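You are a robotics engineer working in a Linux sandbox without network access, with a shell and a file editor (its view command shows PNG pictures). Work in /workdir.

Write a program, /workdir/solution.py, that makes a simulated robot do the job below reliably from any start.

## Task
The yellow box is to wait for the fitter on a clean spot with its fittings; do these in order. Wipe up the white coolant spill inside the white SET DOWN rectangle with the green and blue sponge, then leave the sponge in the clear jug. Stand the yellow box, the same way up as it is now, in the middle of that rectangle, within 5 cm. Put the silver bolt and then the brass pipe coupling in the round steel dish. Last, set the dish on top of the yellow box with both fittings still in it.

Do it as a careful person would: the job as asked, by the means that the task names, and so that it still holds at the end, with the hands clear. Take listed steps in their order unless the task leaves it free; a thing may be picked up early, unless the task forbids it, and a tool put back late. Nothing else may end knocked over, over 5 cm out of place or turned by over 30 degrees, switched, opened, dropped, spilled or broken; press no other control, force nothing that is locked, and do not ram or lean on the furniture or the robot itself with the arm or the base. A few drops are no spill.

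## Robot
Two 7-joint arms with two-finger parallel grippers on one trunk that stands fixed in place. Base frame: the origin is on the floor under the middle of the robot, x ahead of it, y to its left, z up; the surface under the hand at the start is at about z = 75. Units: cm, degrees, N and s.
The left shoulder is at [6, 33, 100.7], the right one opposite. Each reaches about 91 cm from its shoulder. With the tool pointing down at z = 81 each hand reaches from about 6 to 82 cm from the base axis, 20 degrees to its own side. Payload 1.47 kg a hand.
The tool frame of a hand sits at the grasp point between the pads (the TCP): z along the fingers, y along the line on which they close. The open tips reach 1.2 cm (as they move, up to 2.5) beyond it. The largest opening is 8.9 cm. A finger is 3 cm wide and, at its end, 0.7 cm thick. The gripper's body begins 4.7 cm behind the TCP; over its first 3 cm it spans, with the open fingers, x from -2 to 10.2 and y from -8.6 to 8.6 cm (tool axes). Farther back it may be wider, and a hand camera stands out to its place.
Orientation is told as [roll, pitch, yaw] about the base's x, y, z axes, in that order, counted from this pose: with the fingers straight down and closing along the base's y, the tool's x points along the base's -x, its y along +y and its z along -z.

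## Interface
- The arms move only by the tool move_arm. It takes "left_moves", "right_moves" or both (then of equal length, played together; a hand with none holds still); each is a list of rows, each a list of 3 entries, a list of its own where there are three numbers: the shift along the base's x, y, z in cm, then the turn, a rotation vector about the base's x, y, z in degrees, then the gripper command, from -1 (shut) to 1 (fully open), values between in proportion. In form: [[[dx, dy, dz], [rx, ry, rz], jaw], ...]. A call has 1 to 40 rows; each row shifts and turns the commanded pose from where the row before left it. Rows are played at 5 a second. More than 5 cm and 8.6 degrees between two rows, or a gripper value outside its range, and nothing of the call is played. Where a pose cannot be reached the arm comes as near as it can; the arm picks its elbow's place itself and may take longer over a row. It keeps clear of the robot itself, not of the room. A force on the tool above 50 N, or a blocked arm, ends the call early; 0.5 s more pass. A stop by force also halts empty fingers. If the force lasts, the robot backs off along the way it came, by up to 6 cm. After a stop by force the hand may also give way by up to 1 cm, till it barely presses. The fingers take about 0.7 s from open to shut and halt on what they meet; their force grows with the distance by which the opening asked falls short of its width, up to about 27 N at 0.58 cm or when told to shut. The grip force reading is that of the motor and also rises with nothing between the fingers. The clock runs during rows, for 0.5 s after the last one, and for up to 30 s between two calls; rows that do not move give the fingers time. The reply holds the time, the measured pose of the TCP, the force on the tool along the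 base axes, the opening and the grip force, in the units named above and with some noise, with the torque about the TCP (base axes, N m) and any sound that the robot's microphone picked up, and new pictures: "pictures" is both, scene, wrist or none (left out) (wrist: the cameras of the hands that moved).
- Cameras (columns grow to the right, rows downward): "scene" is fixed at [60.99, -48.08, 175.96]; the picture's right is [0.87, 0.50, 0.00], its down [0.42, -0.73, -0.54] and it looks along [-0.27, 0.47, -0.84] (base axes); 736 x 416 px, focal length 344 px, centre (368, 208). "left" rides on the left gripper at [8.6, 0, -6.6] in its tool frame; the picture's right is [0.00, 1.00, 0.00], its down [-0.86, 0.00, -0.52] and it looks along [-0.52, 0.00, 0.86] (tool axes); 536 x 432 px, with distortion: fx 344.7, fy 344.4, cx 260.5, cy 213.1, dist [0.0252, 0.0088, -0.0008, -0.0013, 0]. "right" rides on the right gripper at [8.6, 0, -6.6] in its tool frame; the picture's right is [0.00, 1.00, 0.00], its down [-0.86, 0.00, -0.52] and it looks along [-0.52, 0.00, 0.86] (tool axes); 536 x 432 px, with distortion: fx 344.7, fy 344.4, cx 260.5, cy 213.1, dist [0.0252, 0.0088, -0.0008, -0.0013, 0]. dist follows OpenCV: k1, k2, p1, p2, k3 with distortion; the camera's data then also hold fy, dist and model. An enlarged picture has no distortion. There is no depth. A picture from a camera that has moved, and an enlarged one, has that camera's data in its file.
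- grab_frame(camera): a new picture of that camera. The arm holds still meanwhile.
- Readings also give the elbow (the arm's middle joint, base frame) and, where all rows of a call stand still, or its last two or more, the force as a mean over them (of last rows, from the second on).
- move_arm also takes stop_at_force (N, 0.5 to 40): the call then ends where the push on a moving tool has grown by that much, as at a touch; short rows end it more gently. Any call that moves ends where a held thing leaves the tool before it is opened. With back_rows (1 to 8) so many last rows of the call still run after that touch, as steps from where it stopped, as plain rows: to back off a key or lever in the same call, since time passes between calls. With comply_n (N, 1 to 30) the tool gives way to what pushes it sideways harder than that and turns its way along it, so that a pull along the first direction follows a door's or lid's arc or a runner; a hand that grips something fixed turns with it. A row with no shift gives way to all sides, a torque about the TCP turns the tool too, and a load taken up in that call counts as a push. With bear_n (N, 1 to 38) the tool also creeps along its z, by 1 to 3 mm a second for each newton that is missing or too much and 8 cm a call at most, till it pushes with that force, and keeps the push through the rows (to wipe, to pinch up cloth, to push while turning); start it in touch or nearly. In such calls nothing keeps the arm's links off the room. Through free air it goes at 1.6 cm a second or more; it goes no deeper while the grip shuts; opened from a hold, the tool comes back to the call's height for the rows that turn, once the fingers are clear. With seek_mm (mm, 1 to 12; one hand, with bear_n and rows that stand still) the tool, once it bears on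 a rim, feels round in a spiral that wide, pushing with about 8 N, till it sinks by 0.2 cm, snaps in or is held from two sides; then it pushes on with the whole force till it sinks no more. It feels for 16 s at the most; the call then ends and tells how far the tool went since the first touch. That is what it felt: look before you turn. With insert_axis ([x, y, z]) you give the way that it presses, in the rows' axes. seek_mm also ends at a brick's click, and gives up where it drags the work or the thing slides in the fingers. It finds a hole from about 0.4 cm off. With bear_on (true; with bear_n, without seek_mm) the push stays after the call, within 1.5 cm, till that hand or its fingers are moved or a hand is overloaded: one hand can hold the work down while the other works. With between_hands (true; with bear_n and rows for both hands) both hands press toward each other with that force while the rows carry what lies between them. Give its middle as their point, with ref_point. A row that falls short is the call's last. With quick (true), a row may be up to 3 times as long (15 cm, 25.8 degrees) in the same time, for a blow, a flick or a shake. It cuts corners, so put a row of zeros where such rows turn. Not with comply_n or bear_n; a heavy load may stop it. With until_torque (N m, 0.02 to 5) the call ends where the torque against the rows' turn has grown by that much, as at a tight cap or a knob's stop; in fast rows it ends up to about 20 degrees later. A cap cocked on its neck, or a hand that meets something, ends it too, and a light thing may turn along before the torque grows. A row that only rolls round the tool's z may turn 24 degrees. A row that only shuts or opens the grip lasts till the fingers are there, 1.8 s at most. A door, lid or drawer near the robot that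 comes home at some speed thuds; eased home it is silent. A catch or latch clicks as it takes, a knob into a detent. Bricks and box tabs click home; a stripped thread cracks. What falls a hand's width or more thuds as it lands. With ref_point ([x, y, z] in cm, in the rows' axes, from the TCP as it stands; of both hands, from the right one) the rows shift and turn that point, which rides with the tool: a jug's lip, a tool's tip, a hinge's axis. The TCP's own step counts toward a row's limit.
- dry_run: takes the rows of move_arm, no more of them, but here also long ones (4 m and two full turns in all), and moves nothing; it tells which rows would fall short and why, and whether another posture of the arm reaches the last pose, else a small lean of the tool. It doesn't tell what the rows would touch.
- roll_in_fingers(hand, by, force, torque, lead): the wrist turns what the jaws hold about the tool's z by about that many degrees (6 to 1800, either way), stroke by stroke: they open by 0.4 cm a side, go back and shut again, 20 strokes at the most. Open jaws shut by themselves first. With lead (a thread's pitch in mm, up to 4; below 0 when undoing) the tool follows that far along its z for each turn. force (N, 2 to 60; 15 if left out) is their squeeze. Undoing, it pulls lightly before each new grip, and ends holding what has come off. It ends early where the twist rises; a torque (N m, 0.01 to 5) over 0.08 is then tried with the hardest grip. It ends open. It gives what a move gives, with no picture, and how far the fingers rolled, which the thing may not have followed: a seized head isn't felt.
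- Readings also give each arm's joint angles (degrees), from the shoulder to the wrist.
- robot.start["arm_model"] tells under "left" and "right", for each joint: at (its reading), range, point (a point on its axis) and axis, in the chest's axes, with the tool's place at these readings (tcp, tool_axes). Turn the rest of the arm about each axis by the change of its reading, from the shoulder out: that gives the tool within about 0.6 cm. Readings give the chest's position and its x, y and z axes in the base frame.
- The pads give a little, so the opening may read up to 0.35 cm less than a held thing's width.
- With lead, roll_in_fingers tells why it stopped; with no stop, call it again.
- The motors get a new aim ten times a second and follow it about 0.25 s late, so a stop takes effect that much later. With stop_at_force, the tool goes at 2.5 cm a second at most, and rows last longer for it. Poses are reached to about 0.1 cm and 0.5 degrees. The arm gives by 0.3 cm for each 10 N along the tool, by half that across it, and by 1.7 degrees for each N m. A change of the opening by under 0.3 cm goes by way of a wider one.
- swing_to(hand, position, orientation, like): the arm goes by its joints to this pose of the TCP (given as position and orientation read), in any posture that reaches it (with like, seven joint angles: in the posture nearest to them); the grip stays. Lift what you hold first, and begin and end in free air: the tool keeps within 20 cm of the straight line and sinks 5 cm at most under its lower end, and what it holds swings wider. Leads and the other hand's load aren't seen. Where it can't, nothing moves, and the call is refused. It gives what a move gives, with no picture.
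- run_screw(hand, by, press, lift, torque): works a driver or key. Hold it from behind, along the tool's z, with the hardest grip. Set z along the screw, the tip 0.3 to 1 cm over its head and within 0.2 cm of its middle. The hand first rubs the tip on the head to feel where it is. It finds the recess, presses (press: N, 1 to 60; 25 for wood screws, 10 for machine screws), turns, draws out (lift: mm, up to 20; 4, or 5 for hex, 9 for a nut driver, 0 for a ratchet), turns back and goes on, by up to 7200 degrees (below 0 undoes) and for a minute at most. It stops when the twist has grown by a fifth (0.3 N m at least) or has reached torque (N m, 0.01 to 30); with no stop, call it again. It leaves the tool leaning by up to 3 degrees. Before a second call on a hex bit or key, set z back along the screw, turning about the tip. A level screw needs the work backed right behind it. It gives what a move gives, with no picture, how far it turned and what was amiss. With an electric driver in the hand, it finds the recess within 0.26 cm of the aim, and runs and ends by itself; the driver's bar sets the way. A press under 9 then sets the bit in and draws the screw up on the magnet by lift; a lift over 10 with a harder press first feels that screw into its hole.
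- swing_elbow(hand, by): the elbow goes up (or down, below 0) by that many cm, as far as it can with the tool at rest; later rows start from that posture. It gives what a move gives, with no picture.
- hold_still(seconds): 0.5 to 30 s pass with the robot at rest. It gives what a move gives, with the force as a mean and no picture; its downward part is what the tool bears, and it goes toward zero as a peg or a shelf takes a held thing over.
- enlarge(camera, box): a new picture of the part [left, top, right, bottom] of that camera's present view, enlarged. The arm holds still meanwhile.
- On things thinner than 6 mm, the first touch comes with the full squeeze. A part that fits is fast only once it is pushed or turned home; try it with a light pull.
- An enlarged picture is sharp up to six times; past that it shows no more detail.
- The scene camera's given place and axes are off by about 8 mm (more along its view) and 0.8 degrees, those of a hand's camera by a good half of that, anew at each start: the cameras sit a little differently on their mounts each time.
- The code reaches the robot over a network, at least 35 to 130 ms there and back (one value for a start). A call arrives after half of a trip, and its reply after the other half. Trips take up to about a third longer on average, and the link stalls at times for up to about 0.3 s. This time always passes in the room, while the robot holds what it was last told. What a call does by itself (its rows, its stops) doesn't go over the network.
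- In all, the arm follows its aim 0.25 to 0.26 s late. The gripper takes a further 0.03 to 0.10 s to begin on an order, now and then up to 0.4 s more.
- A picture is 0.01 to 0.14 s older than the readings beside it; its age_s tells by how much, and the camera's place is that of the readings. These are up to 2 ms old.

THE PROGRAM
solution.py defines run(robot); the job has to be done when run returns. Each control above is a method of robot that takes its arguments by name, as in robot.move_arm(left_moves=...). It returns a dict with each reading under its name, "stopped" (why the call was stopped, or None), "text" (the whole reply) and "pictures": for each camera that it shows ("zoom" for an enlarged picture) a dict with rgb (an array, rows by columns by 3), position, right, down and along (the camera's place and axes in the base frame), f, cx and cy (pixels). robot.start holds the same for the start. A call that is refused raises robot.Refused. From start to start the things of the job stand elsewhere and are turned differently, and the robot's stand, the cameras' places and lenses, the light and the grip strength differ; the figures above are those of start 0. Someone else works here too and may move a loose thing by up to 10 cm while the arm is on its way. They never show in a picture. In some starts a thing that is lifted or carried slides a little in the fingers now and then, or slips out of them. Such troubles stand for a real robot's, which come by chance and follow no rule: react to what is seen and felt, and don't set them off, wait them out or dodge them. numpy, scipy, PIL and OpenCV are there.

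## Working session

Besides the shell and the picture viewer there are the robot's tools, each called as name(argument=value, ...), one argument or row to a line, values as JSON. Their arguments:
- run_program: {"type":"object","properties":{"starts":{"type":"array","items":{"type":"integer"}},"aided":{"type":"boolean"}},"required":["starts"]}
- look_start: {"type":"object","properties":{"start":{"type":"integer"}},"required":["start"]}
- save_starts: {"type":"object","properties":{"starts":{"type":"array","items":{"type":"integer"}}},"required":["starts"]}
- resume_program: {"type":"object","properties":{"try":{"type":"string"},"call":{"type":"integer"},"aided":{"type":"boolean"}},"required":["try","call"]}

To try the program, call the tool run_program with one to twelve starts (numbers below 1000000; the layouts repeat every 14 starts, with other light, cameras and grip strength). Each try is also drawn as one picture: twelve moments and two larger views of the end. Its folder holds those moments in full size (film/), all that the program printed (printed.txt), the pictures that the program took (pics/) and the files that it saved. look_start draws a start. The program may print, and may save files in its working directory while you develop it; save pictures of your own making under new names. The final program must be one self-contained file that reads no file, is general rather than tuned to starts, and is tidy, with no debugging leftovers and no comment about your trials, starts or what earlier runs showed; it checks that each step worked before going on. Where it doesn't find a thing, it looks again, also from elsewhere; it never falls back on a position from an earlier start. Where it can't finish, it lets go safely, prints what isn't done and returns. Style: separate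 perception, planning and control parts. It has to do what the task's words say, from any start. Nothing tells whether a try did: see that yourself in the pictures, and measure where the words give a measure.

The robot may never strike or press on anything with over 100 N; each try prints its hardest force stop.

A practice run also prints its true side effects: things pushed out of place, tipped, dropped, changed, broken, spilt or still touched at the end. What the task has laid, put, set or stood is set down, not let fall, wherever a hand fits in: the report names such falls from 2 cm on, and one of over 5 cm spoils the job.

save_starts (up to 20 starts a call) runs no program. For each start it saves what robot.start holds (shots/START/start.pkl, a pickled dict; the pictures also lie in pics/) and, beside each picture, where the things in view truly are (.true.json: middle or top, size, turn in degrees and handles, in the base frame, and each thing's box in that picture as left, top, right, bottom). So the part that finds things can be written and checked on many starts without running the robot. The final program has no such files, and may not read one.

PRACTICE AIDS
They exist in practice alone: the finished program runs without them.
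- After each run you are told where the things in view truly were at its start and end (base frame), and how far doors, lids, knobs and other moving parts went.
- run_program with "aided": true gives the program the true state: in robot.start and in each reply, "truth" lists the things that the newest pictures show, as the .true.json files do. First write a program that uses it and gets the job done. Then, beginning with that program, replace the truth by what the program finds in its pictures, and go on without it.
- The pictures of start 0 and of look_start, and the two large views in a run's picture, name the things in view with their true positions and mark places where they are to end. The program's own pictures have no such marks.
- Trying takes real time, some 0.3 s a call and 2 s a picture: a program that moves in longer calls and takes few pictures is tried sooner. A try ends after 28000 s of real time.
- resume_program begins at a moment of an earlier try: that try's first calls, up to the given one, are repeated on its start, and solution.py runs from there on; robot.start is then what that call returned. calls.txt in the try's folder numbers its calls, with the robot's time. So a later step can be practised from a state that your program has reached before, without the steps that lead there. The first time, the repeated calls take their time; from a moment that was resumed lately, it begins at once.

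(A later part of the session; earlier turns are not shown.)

View /workdir/v/scene_0.png

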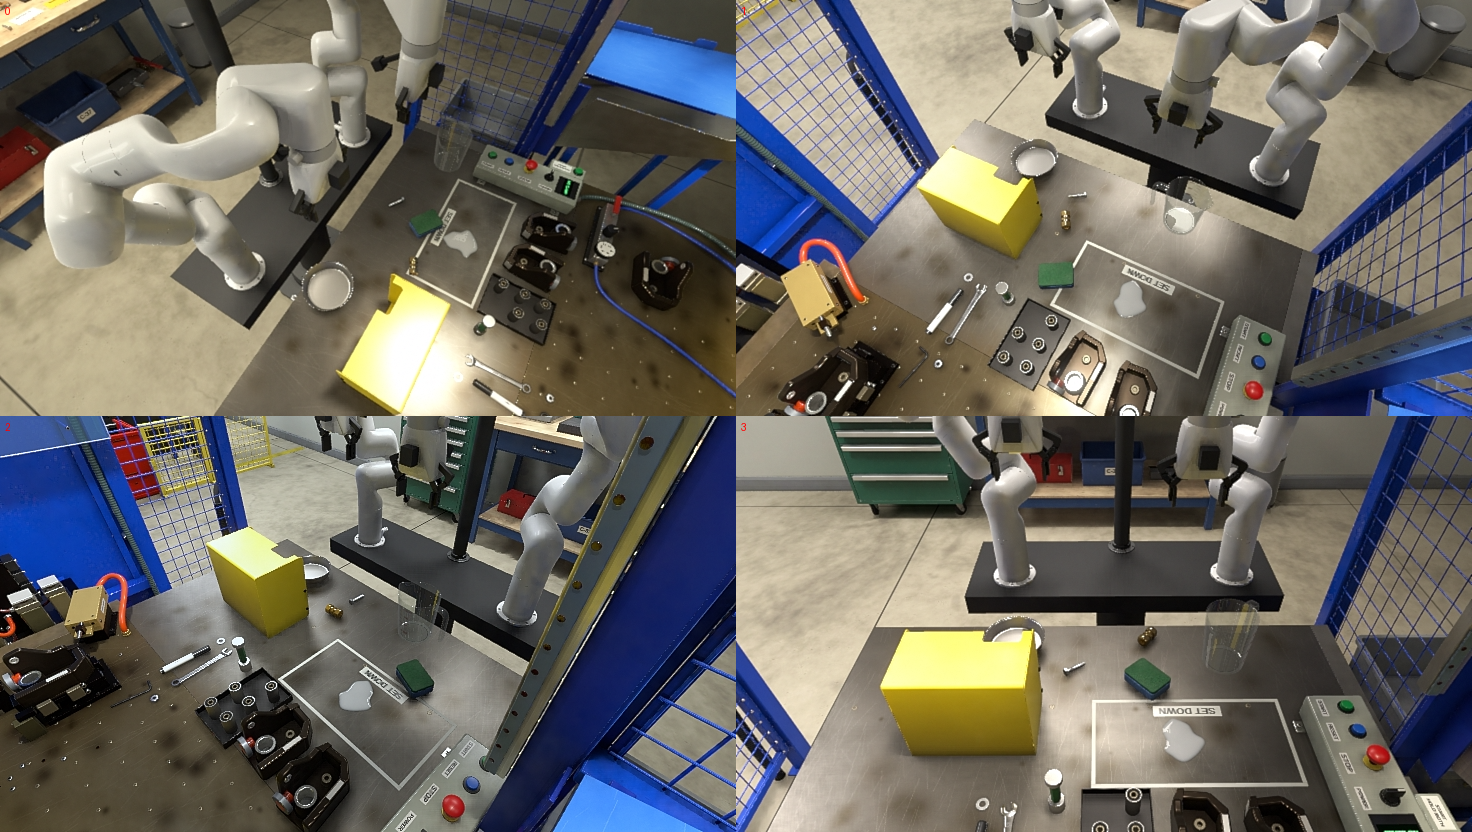

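View /workdir/v/scene_4.png

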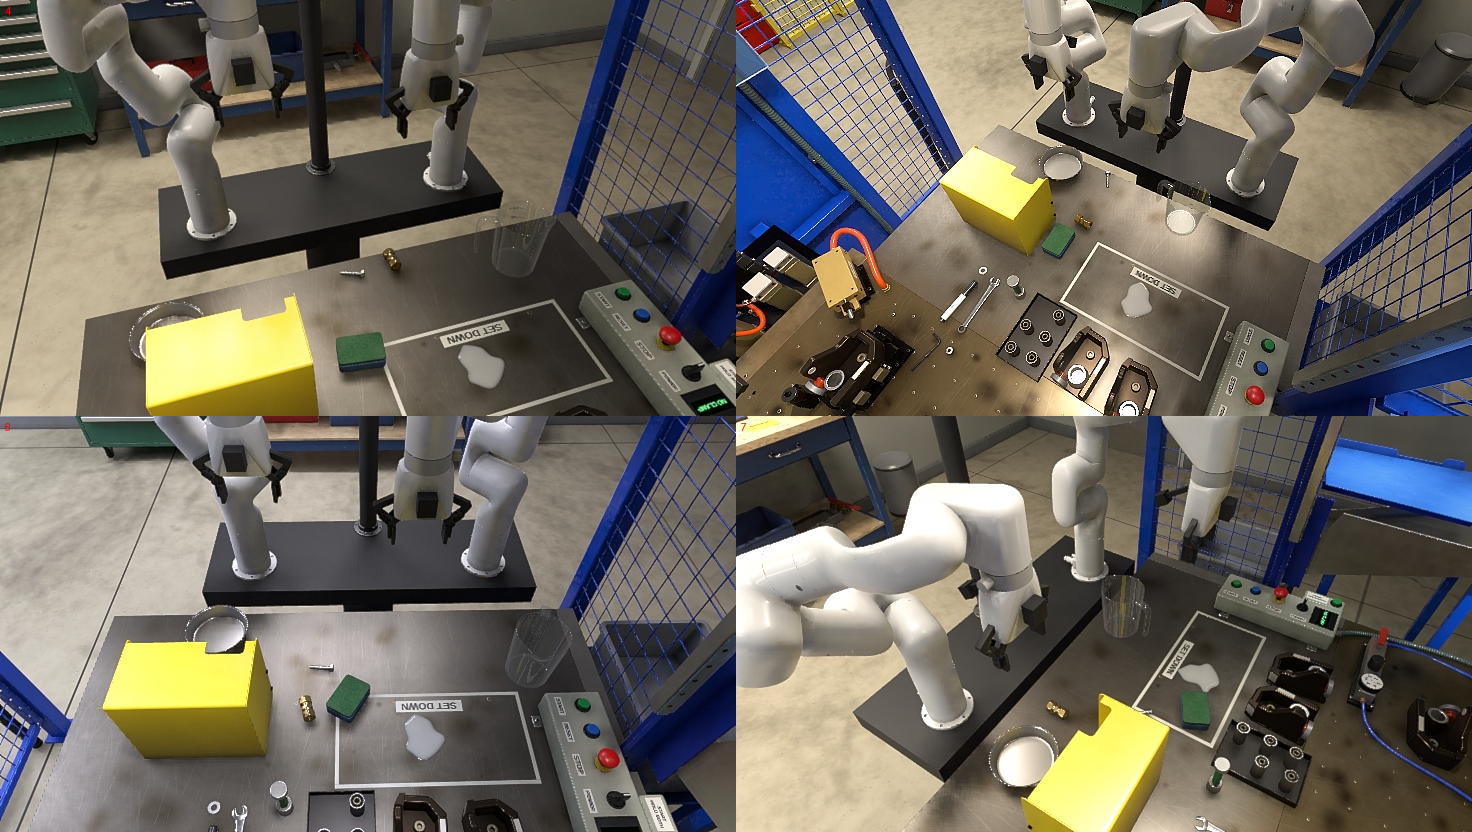

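View /workdir/v/scene_8.png

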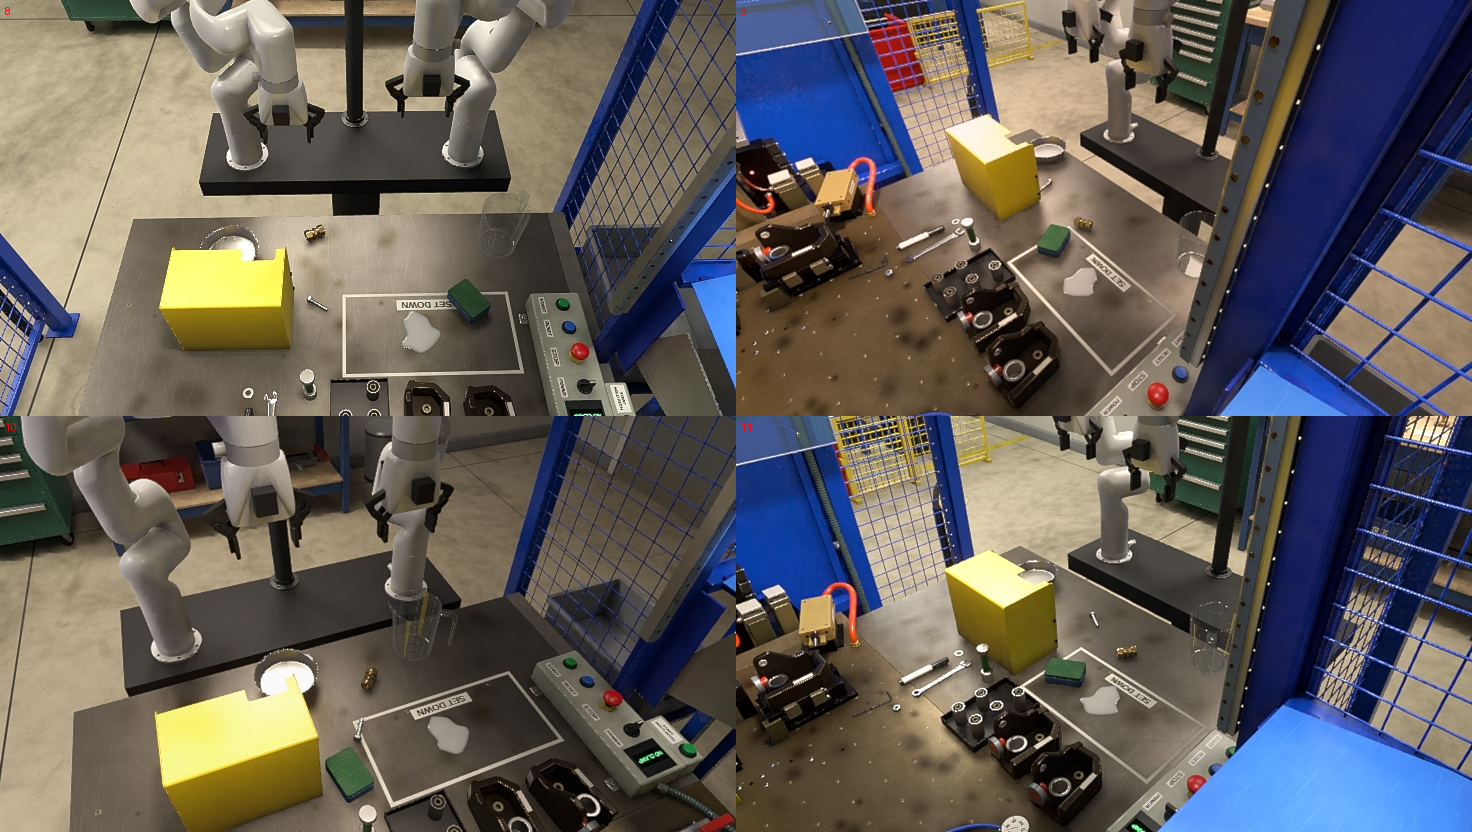

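View /workdir/v/hand_0.png

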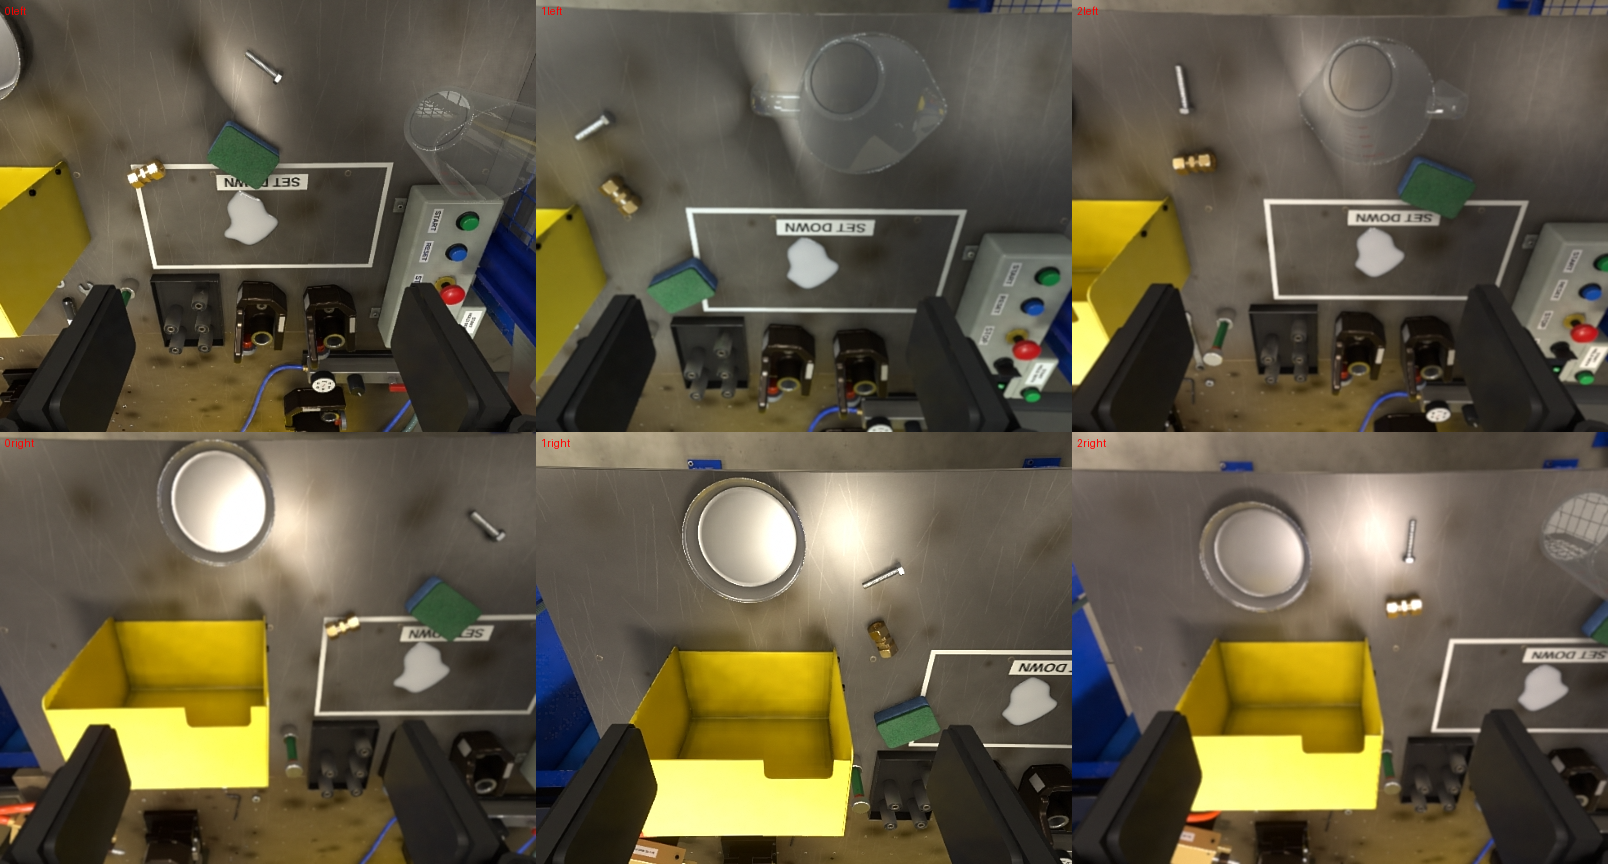

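View /workdir/v/hand_3.png

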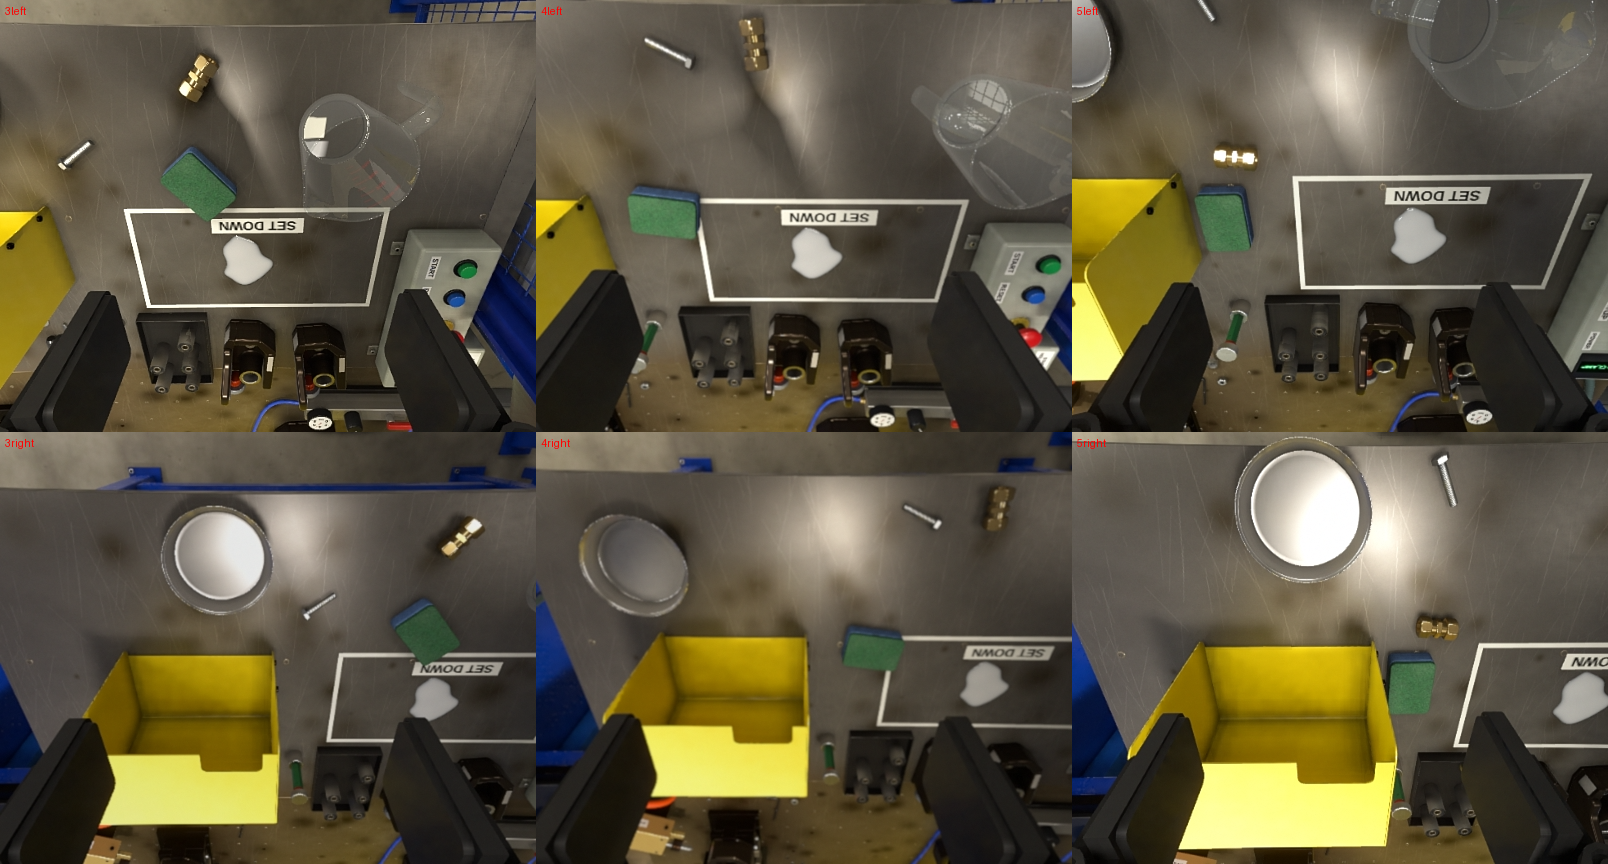

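View /workdir/v/hand_6.png

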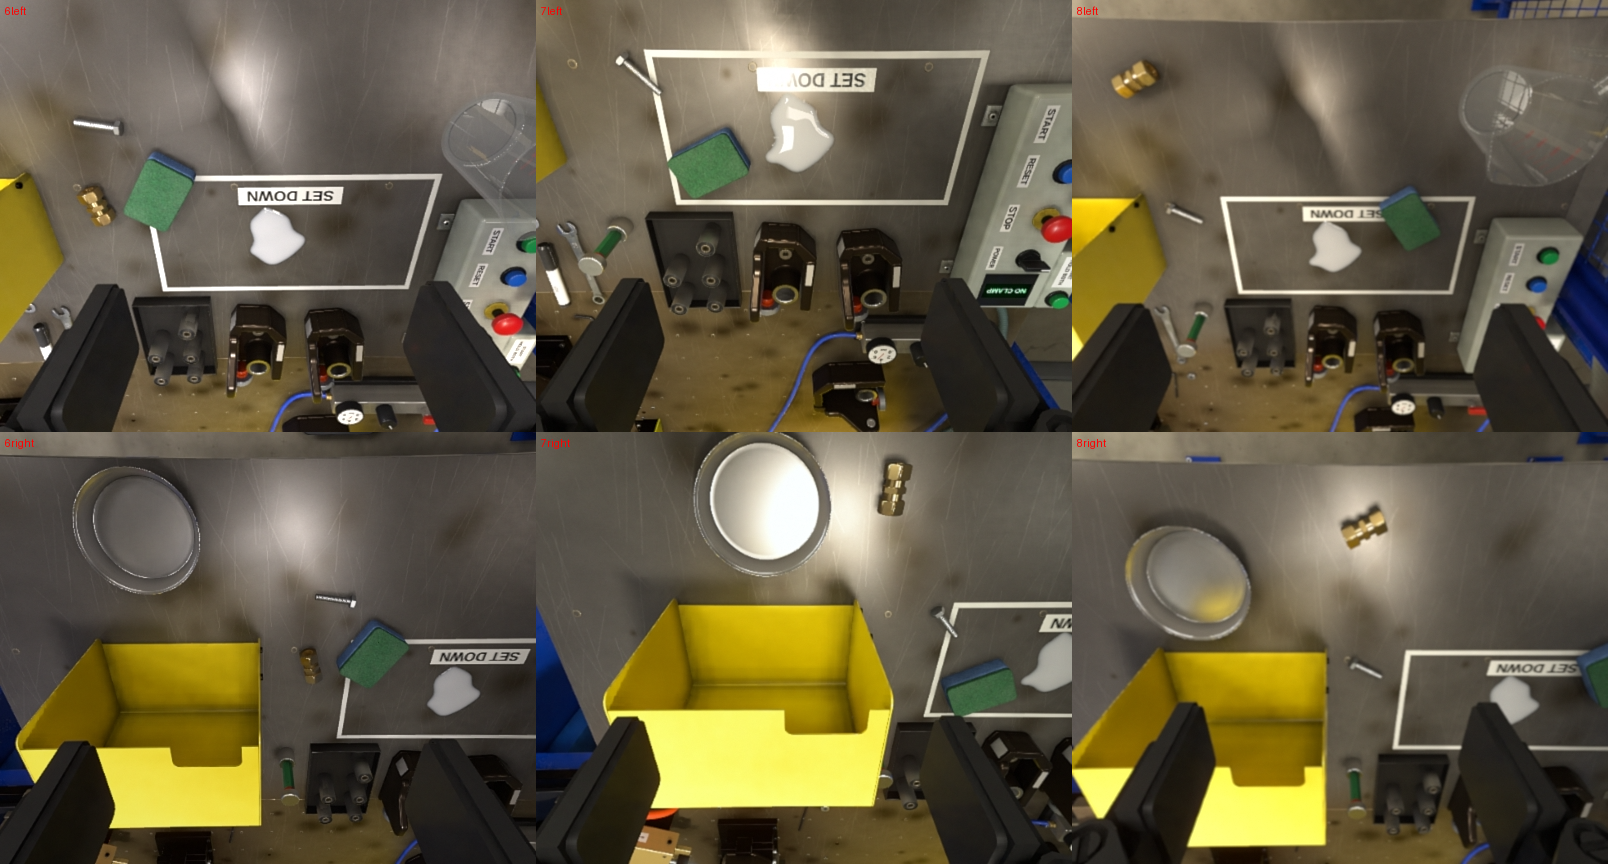

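View /workdir/v/hand_9.png

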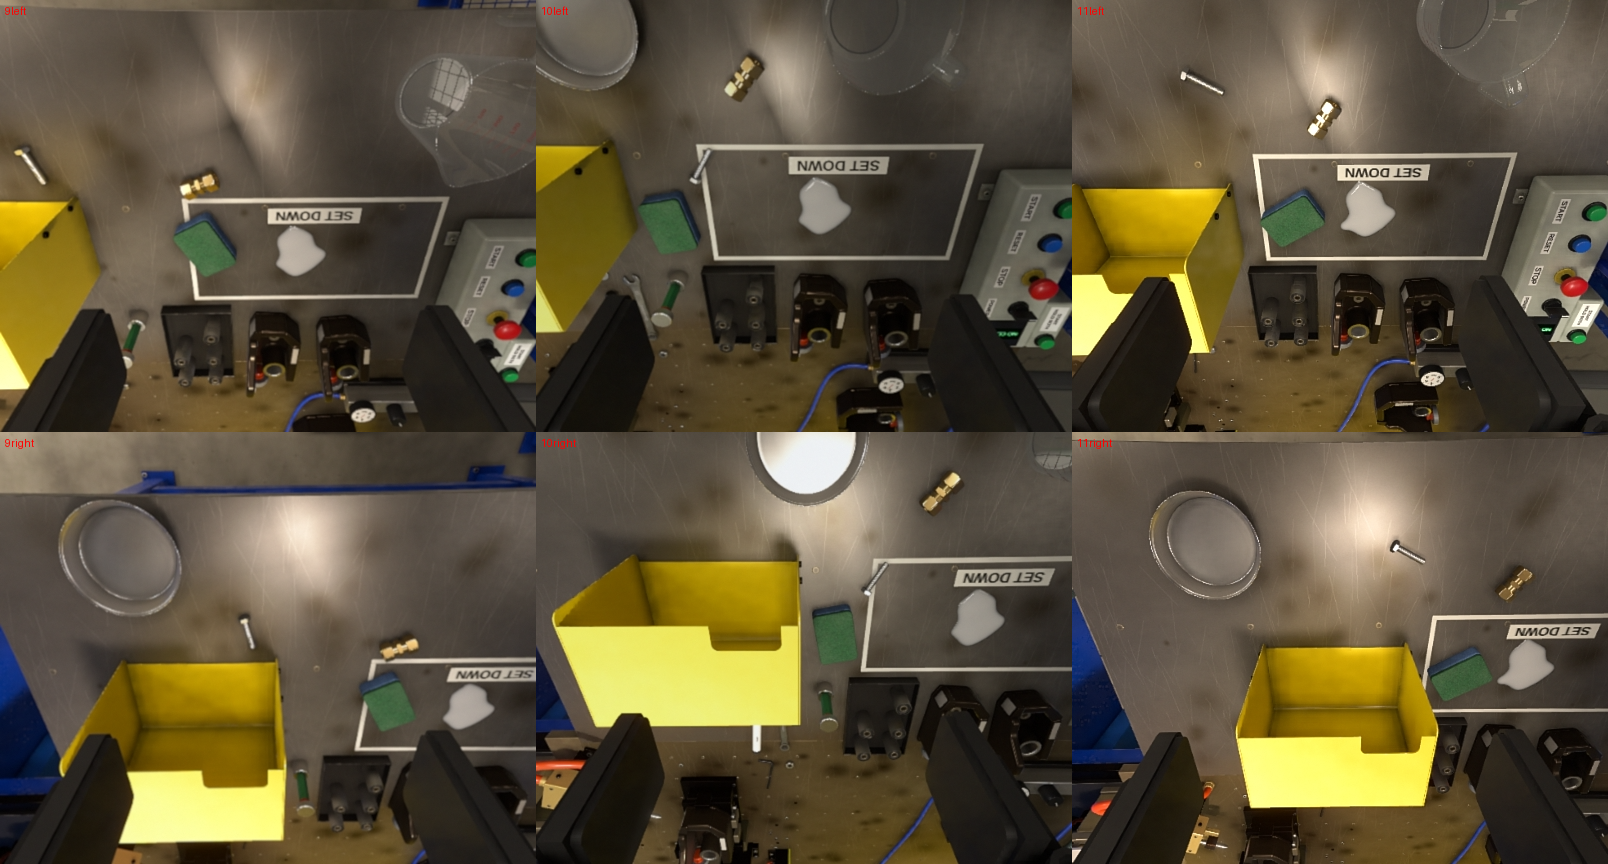

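```bash
mkdir -p /workdir/dev && cd /workdir/dev && cat > xlib.py <<'E'
import numpy as np, pickle, time
from scipy.spatial.transform import Rotation as Rot
from PIL import Image
R0=np.diag([-1.,1,-1])
def unit(v): v=np.asarray(v,float); return v/np.linalg.norm(v)
def frame(z,y):
    z=unit(z); y=np.asarray(y,float); y=unit(y-z*(y@z)); return np.column_stack([np.cross(y,z),y,z])
def frame_x(z,x):
    z=unit(z); x=np.asarray(x,float); x=unit(x-z*(x@z)); return np.column_stack([x,np.cross(z,x),z])
def down(yaw=0,pitch=0):
    return Rot.from_euler('z',yaw,degrees=True).as_matrix()@Rot.from_euler('y',-pitch,degrees=True).as_matrix()@R0
class X:
    def __init__(s,robot):
        s.r=robot; s.last=robot.start; s.jaw={'left':1.,'right':1.}; s.n=0
    def pose(s,h):
        return np.array(s.last[h+'_position'],float), Rot.from_euler('xyz',s.last[h+'_orientation'],degrees=True).as_matrix()@R0
    def rows(s,h,p=None,R=None,jaw=None,step=4.,turn=8.,n=None):
        p0,Ra=s.pose(h)
        d=np.zeros(3) if p is None else np.asarray(p,float)-p0
        w=np.zeros(3) if R is None else Rot.from_matrix(R@Ra.T).as_rotvec(degrees=True)
        if jaw is not None: s.jaw[h]=jaw
        n=n or max(1,int(np.ceil(max(np.linalg.norm(d)/step,np.linalg.norm(w)/turn))))
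        return [[(d/n).tolist(),(w/n).tolist(),float(s.jaw[h])] for _ in range(n)]
    def go(s,h,p=None,R=None,jaw=None,step=4.,turn=8.,n=None,**k):
        rows=s.rows(h,p,R,jaw,step,turn,n)
        for i in range(0,len(rows),40):
            s.last=s.r.move_arm(**{h+'_moves':rows[i:i+40]},**k)
            if s.last['stopped']: break
        s.show(h,p); return s.last
    def show(s,h,p=None):
        l=s.last
        print(f"t{l['t']:.1f} {h} pos{l[h+'_position']} ori{l[h+'_orientation']} F{l[h+'_force']} T{l[h+'_torque']} gap{l[h+'_finger_gap']} g{l[h+'_grasp_force']} q{l[h+'_joint angles']}", 'want' if p is not None else '',np.round(p,1) if p is not None else '', l['stopped'] or '')
    def grip(s,h,jaw): return s.go(h,jaw=jaw,n=4)
    def save(s,pic,name):
        Image.fromarray(pic['rgb']).save(name+'.png'); pickle.dump({'pic':pic,'last':{k:v for k,v in s.last.items() if k!='pictures'}},open(name+'.pkl','wb'))
    def snap(s,cam,name):
        r=s.r.grab_frame(camera=cam); s.save(r['pictures'][cam],name); return r
    def zoom(s,cam,box,name):
        r=s.r.enlarge(camera=cam,box=[int(b) for b in box]); s.save(r['pictures']['zoom'],name); return r
def proj(pic,P):
    d=np.asarray(P,float)-pic['position']; z=d@pic['along']
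    return np.stack([pic['cx']+pic['f']*(d@pic['right'])/z,pic['cy']+pic['f']*(d@pic['down'])/z],-1)
def truth(rep): return {t['name']:t for t in rep['truth']} if isinstance(rep['truth'],list) else rep['truth']
E
cat > e1.py <<'E'
def run(robot):
    x=X(robot); sc=robot.start['pictures']['scene']
    print(type(robot.start['truth']), str(robot.start['truth'])[:300])
    print([m for m in dir(robot) if not m.startswith('_')])
    T=truth(robot.start)
    def zoomat(P,half,name):
        u=proj(sc,P); k=sc['f']*half/((np.array(P)-sc['position'])@sc['along'])
        r=x.zoom('scene',[max(0,u[0]-k),max(0,u[1]-k),min(736,u[0]+k),min(416,u[1]+k)],name); return r
    r=zoomat(T['measuring jug']['centre'],12,'jug'); print(r['text']); print({k:(v.shape if k=='rgb' else v) for k,v in r['pictures']['zoom'].items()})
    zoomat(T['sponge']['centre'],8,'sponge')
    P=np.array([55,10,102.]); v=unit(sc['position']-P)
    z=unit(np.array([0,0,-1.])+v*v[2])
    R=frame_x(z,-v)
    x.go('left',P,R); print(x.last['text'])
    for j in (1,0.3,-0.3,-1):
        x.grip('left',j); zoomat(P-z*8,14,f'g_front_{j}')
    R=frame(z,v if v@x.pose('left')[1][:,0]>0 else -v)
    x.go('left',P,R)
    zoomat(P-z*8,14,'g_side')
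    x.grip('left',1); zoomat(P-z*8,14,'g_side_open')
    b=np.array(T['yellow box']['centre'])
    x.go('right',b+[-22,0,22],down(0,20)); x.snap('right','box1')
    x.go('right',b+[-22,12,18],down(-20,25),jaw=1); x.snap('right','box2')
E
cat xlib.py e1.py > ../solution.py
```

```text
(no output)
```

run_program(
  starts=[3],
  aided=true,
)

```text
start 3: the program ran to its end; ended at 20 s after 19 calls; force stops 0; side effects: sponge was laid on the spill, not wiped over it; picture: runs/002_start3/film.png
truly, at the start (base frame, cm): sponge middle [50.3, 3.7, 76.6]; measuring jug middle [41.8, 24.0, 82.2], turned 132.0 degrees; yellow box middle [62.0, -32.8, 85.8], turned 0.0 degrees; fixture table set-down area top [66.0, 12.0, 75.0], turned -180.0 degrees; bolt middle [45.9, -13.3, 75.9], turned 125.0 degrees; steel parts dish middle [38.3, -28.3, 77.1], turned -116.0 degrees; brass coupling middle [35.6, 4.9, 76.4], turned 143.0 degrees
truly, at the end (base frame, cm): sponge middle [50.3, 3.7, 76.6]; measuring jug middle [41.8, 24.0, 82.2], turned 132.0 degrees; yellow box middle [62.0, -32.8, 85.8], turned 0.0 degrees; fixture table set-down area top [66.0, 12.0, 75.0], turned -180.0 degrees; bolt middle [45.9, -13.3, 75.9], turned 125.0 degrees; steel parts dish middle [38.3, -28.3, 77.1], turned -116.0 degrees; brass coupling middle [35.6, 4.9, 76.4], turned 143.0 degrees; steel bush middle [81.2, -1.3, 77.9], turned 180.0 degrees; outer green start button middle [62.5, 43.7, 81.8], slid to -0.0 (shut 0.0, open 0.4); iron casting middle [87.5, 10.2, 79.9], turned 176.0 degrees; blue reset button middle [68.5, 43.7, 81.8], slid to -0.0 (shut 0.0, open 0.4); steel bush middle [87.5, -1.3, 77.9], turned 180.0 degrees; plug gauge middle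 [80.5, -15.3, 80.2], turned -170.0 degrees; red emergency stop middle [75.5, 43.7, 83.6], slid to 0.0 (shut 0.0, open 0.8); iron casting middle [88.5, 24.2, 79.9], turned -174.0 degrees; steel bush middle [87.4, -7.3, 77.9], turned 180.0 degrees
truly, parts that move: outer green start button slides from 0 (shut) to 4 (open) mm: -0 at the start, -0 to -0 on the way, -0 at the end; blue reset button slides from 0 (shut) to 4 (open) mm: -0 at the start, -0 to -0 on the way, -0 at the end; red emergency stop slides from 0 (shut) to 8 (open) mm: 0 at the start, 0 to 0 on the way, 0 at the end
right': array([0.019 , 0.9998, 0.    ]), 'down': array([ 0.6567, -0.0125, -0.754 ]), 'along': array([-0.7539,  0.0143, -0.6569]), 'f': 1978.1, 'cx': -141.6, 'cy': 137.3, 'age_s': 0.11, 'rgb': (416, 736, 3)}
t2.6 left pos[54.94, 10.09, 101.98] ori[0.1, -39.0, -13.7] F[0.6, -0.1, 0.2] T[0.03, 0.02, -0.01] gap8.88 g0.1 q[44.0, -9.3, -18.5, 133.4, -31.4, 19.4, -142.5] want [ 55.  10. 102.] 
t: 2.6
left_position: [54.94, 10.09, 101.98]
left_orientation: [0.1, -39.0, -13.7]
left_force: [0.6, -0.1, 0.2]
left_torque: [0.03, 0.02, -0.01]
left_finger_gap: 8.88
left_grasp_force: 0.1
left_joint angles: [44.0, -9.3, -18.5, 133.4, -31.4, 19.4, -142.5]
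left_elbow: [6.98, 34.07, 130.26]
right_position: [31.67, -23.02, 118.25]
right_orientation: [0.0, 0.0, 0.0]
right_force: [0.2, 0.2, 0.5]
right_torque: [0.01, 0.0, 0.03]
right_finger_gap: 8.89
right_grasp_force: 0.1
right_joint angles: [65.5, -39.3, -23.9, 110.4, -15.5, 105.8, -137.8]
right_elbow: [1.86, -47.3, 126.6]
left joints allow a turn about the tool's z of: [40.0, -360.0]
chest position: [0.01, -0.0, 100.72]
chest axes: [[1.0, 0.0, 0.0], [0.0, 1.0, 0.0], [0.0, 0.0, 1.0]]
t4.0 left pos[54.95, 10.1, 101.99] ori[0.1, -39.1, -13.7] F[-0.2, 0.7, 0.5] T[0.04, -0.02, 0.0] gap8.88 g0.1 q[43.9, -9.3, -18.5, 133.5, -31.5, 19.3, -142.5]   
t6.2 left pos[54.95, 10.1, 101.99] ori[0.1, -39.1, -13.7] F[-0.1, -0.8, 0.3] T[0.03, 0.03, -0.03] gap5.81 g0.2 q[43.9, -9.3, -18.5, 133.5, -31.5, 19.3, -142.5]   
t8.1 left pos[54.95, 10.1, 101.99] ori[0.1, -39.1, -13.7] F[0.2, -0.8, -0.3] T[0.0, -0.01, 0.02] gap3.09 g0.0 q[43.9, -9.3, -18.5, 133.5, -31.5, 19.3, -142.5]   
t10.2 left pos[54.95, 10.1, 101.98] ori[0.1, -39.1, -13.7] F[-0.2, -0.9, 0.7] T[-0.01, 0.03, 0.02] gap0.0 g22.5 q[43.9, -9.3, -18.5, 133.5, -31.5, 19.3, -142.5]   
t13.6 left pos[55.04, 9.88, 102.01] ori[-39.4, 0.2, 76.1] F[0.3, -0.1, -0.2] T[0.02, 0.03, 0.01] gap0.0 g22.7 q[32.4, -8.7, -7.1, 133.8, -26.9, 17.8, -55.8] want [ 55.  10. 102.] 
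t15.9 left pos[55.04, 9.88, 101.99] ori[-39.3, 0.1, 76.0] F[-0.6, -0.7, -0.3] T[0.02, 0.0, 0.03] gap8.89 g0.0 q[32.4, -8.7, -7.1, 133.8, -27.0, 17.8, -55.9]   
t18.0 right pos[39.97, -32.74, 108.03] ori[0.0, -20.0, 0.0] F[-0.1, 0.3, -0.4] T[0.04, 0.0, 0.02] gap8.89 g0.2 q[56.6, -58.1, -33.8, 138.6, -39.8, 77.7, -144.3] want [ 40.  -32.8 107.8] 
t19.9 right pos[40.16, -20.85, 103.53] ori[-0.1, -24.9, -20.0] F[-0.4, -0.8, 0.3] T[0.01, -0.04, -0.01] gap8.89 g0.0 q[57.7, -39.4, -21.4, 142.6, -38.4, 66.1, -107.3] want [ 40.  -20.8 103.8]
```

```bash
cd /workdir; ls runs/002_start3 runs/002_start3/pics; head -5 runs/002_start3/printed.txt | cut -c1-700; cat > dev/mont.py <<'E'
import sys
from PIL import Image, ImageDraw
out=sys.argv[1]; cols=int(sys.argv[2]); fs=sys.argv[3:]
ims=[Image.open(f).convert('RGB') for f in fs]
w=max(i.width for i in ims); h=max(i.height for i in ims)
rows=(len(ims)+cols-1)//cols
M=Image.new('RGB',(w*cols,h*rows))
for k,(i,f) in enumerate(zip(ims,fs)):
    ImageDraw.Draw(i).text((4,4),f.split('/')[-1][:-4],fill=(255,0,255))
    M.paste(i,((k%cols)*w,(k//cols)*h))
if M.width>1700: M=M.resize((1700,M.height*1700//M.width),Image.LANCZOS)
M.save(out)
E
cd runs/002_start3; python3 ../../dev/mont.py /workdir/v/a.png 2 g_front_1.png g_front_0.3.png g_front_-0.3.png g_front_-1.png g_side.png g_side_open.png;  python3 ../../dev/mont.py /workdir/v/b.png 2 jug.png sponge.png box1.png box2.png
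```

```text
runs/002_start3:
box1.pkl
box1.png
box2.pkl
box2.png
calls.txt
film
film.png
g_front_-0.3.pkl
g_front_-0.3.png
g_front_-1.pkl
g_front_-1.png
g_front_0.3.pkl
g_front_0.3.png
g_front_1.pkl
g_front_1.png
g_side.pkl
g_side.png
g_side_open.pkl
g_side_open.png
jug.pkl
jug.png
pics
printed.txt
solution.py
sponge.pkl
sponge.png

runs/002_start3/pics:
000_left.json
000_left.png
000_right.json
000_right.png
000_scene.json
000_scene.png
001_zoom.json
001_zoom.png
002_zoom.json
002_zoom.png
005_zoom.json
005_zoom.png
008_zoom.json
008_zoom.png
010_zoom.json
010_zoom.png
012_zoom.json
012_zoom.png
015_zoom.json
015_zoom.png
017_zoom.json
017_zoom.png
019_right.json
019_right.png
022_right.json
022_right.png
<class 'list'> [{'name': 'sponge', 'centre': [50.3, 3.7, 76.6], 'corners': [[49.0, -1.5, 75.3], [55.6, 4.5, 77.9], [51.6, 8.9, 75.3], [45.0, 2.9, 75.3]], 'top_z': 78.2}, {'name': 'measuring jug', 'centre': [41.8, 24.0, 82.2], 'size': [17.3, 12.0, 14.5], 'yaw': 132.0, 'tilt': 0, 'foot_top_z': [75.0, 89.5], 'handles
['Refused', 'start']
4.16 times; it has an f, cx and cy of its own
{'position': array([124.06,  -6.88, 159.83]), 'right': array([0.019 , 0.9998, 0.    ]), 'down': array([ 0.6567, -0.0125, -0.754 ]), 'along': array([-0.7539,  0.0143, -0.6569]), 'f': 1978.1, 'cx': -141.6, 'cy': 137.3, 'age_s': 0.11, 'rgb': (416, 736, 3)}
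t2.6 left pos[54.94, 10.09, 101.98] ori[0.1, -39.0, -13.7] F[0.6, -0.1, 0.2] T[0.03, 0.02, -0.01] gap8.88 g0.1 q[44.0, -9.3, -18.5, 133.4, -31.4, 19.4, -142.5] want [ 55.  10. 102.] 
```

View /workdir/v/a.png

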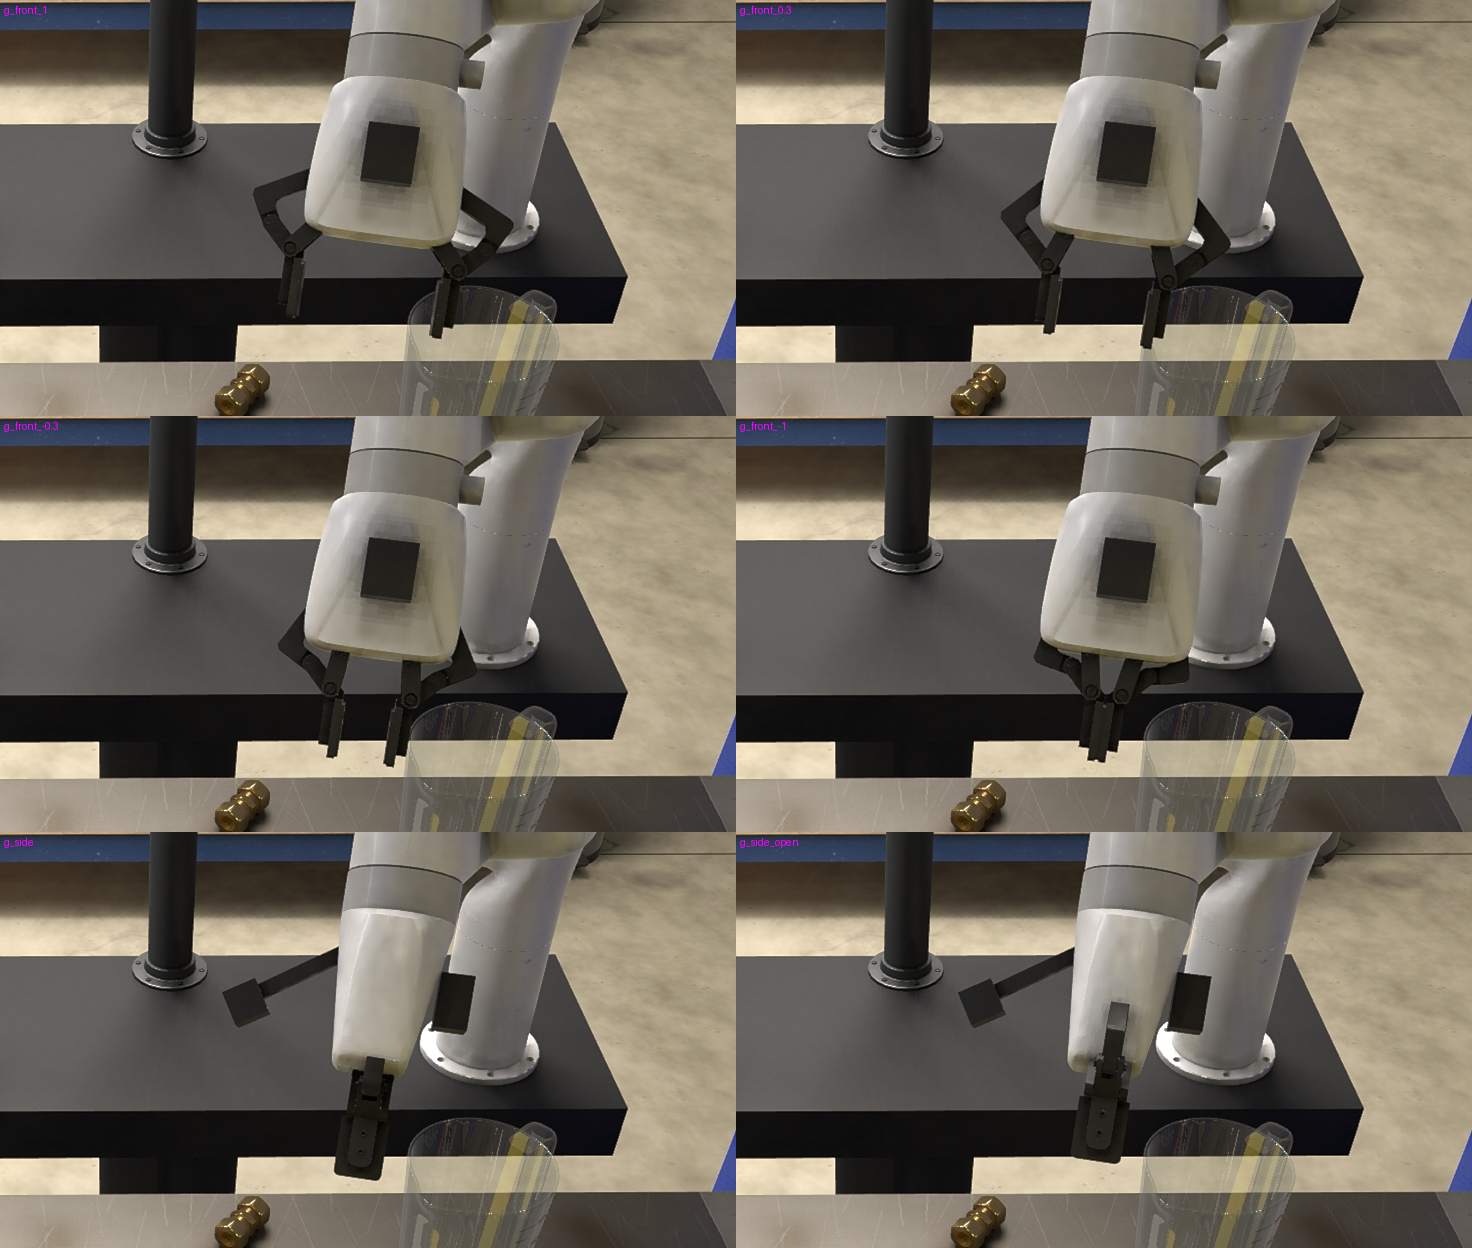

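View /workdir/v/b.png

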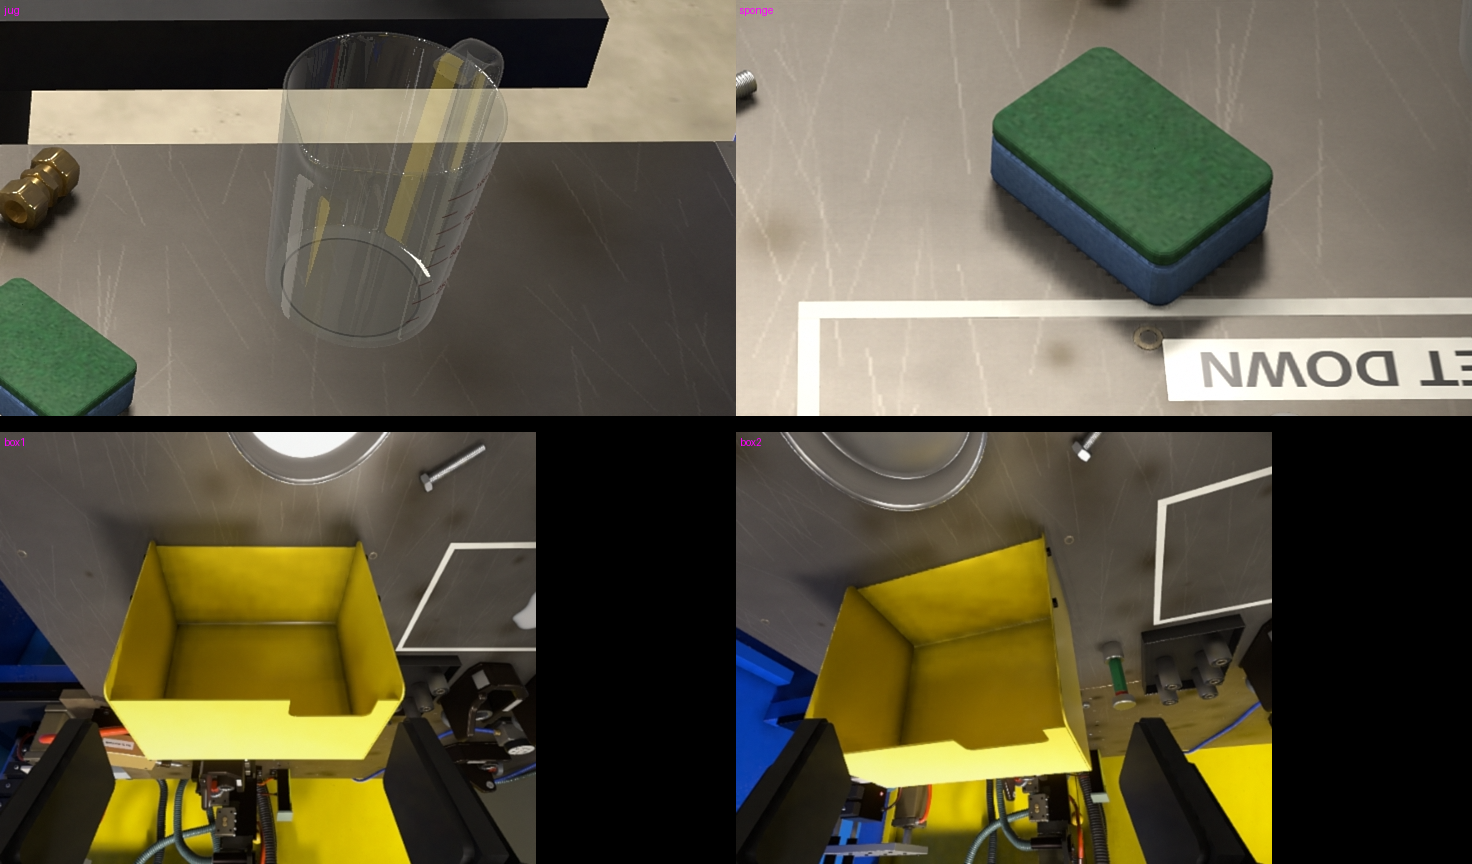

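```bash
cd /workdir; cat > dev/grid.py <<'E'
import sys; sys.path.insert(0,'/workdir/dev')
from xlib import *
import cv2
def rect(pic,O,U,V,ur,vr,ppc=25):
    us=np.arange(ur[0],ur[1],1/ppc); vs=np.arange(vr[0],vr[1],1/ppc)
    P=O+us[None,:,None]*U+vs[:,None,None]*V
    q=proj(pic,P).astype(np.float32)
    im=cv2.remap(pic['rgb'],q[...,0],q[...,1],cv2.INTER_CUBIC)
    im=(255*(im/255.)**0.7).astype(np.uint8)
    for u in range(int(np.ceil(ur[0])),int(ur[1])+1):
        x=int((u-ur[0])*ppc)
        if u%2==0: cv2.line(im,(x,0),(x,im.shape[0]),(0,255,255) if u else (255,0,0),1); cv2.putText(im,str(u),(x+2,12),0,0.4,(255,0,255),1)
    for v in range(int(np.ceil(vr[0])),int(vr[1])+1):
        y=int((v-vr[0])*ppc)
        if v%2==0: cv2.line(im,(0,y),(im.shape[1],y),(0,255,255) if v else (255,0,0),1); cv2.putText(im,str(v),(2,y-2),0,0.4,(255,0,255),1)
    return im
if __name__=='__main__':
    out=[]
    for n,ax in (('g_front_0.3',1),('g_front_-0.3',1),('g_side',0)):
        d=pickle.load(open(f'/workdir/runs/002_start3/{n}.pkl','rb')); l=d['last']
        p=np.array(l['left_position']); R=Rot.from_euler('xyz',l['left_orientation'],degrees=True).as_matrix()@R0
        out.append(rect(d['pic'],p,R[:,ax],R[:,2],(-9,9) if ax else (-8,12),(-20,4),28))
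    Image.fromarray(np.hstack(out)).save('/workdir/v/a.png')
E
python3 dev/grid.py
```

```text
(no output)
```

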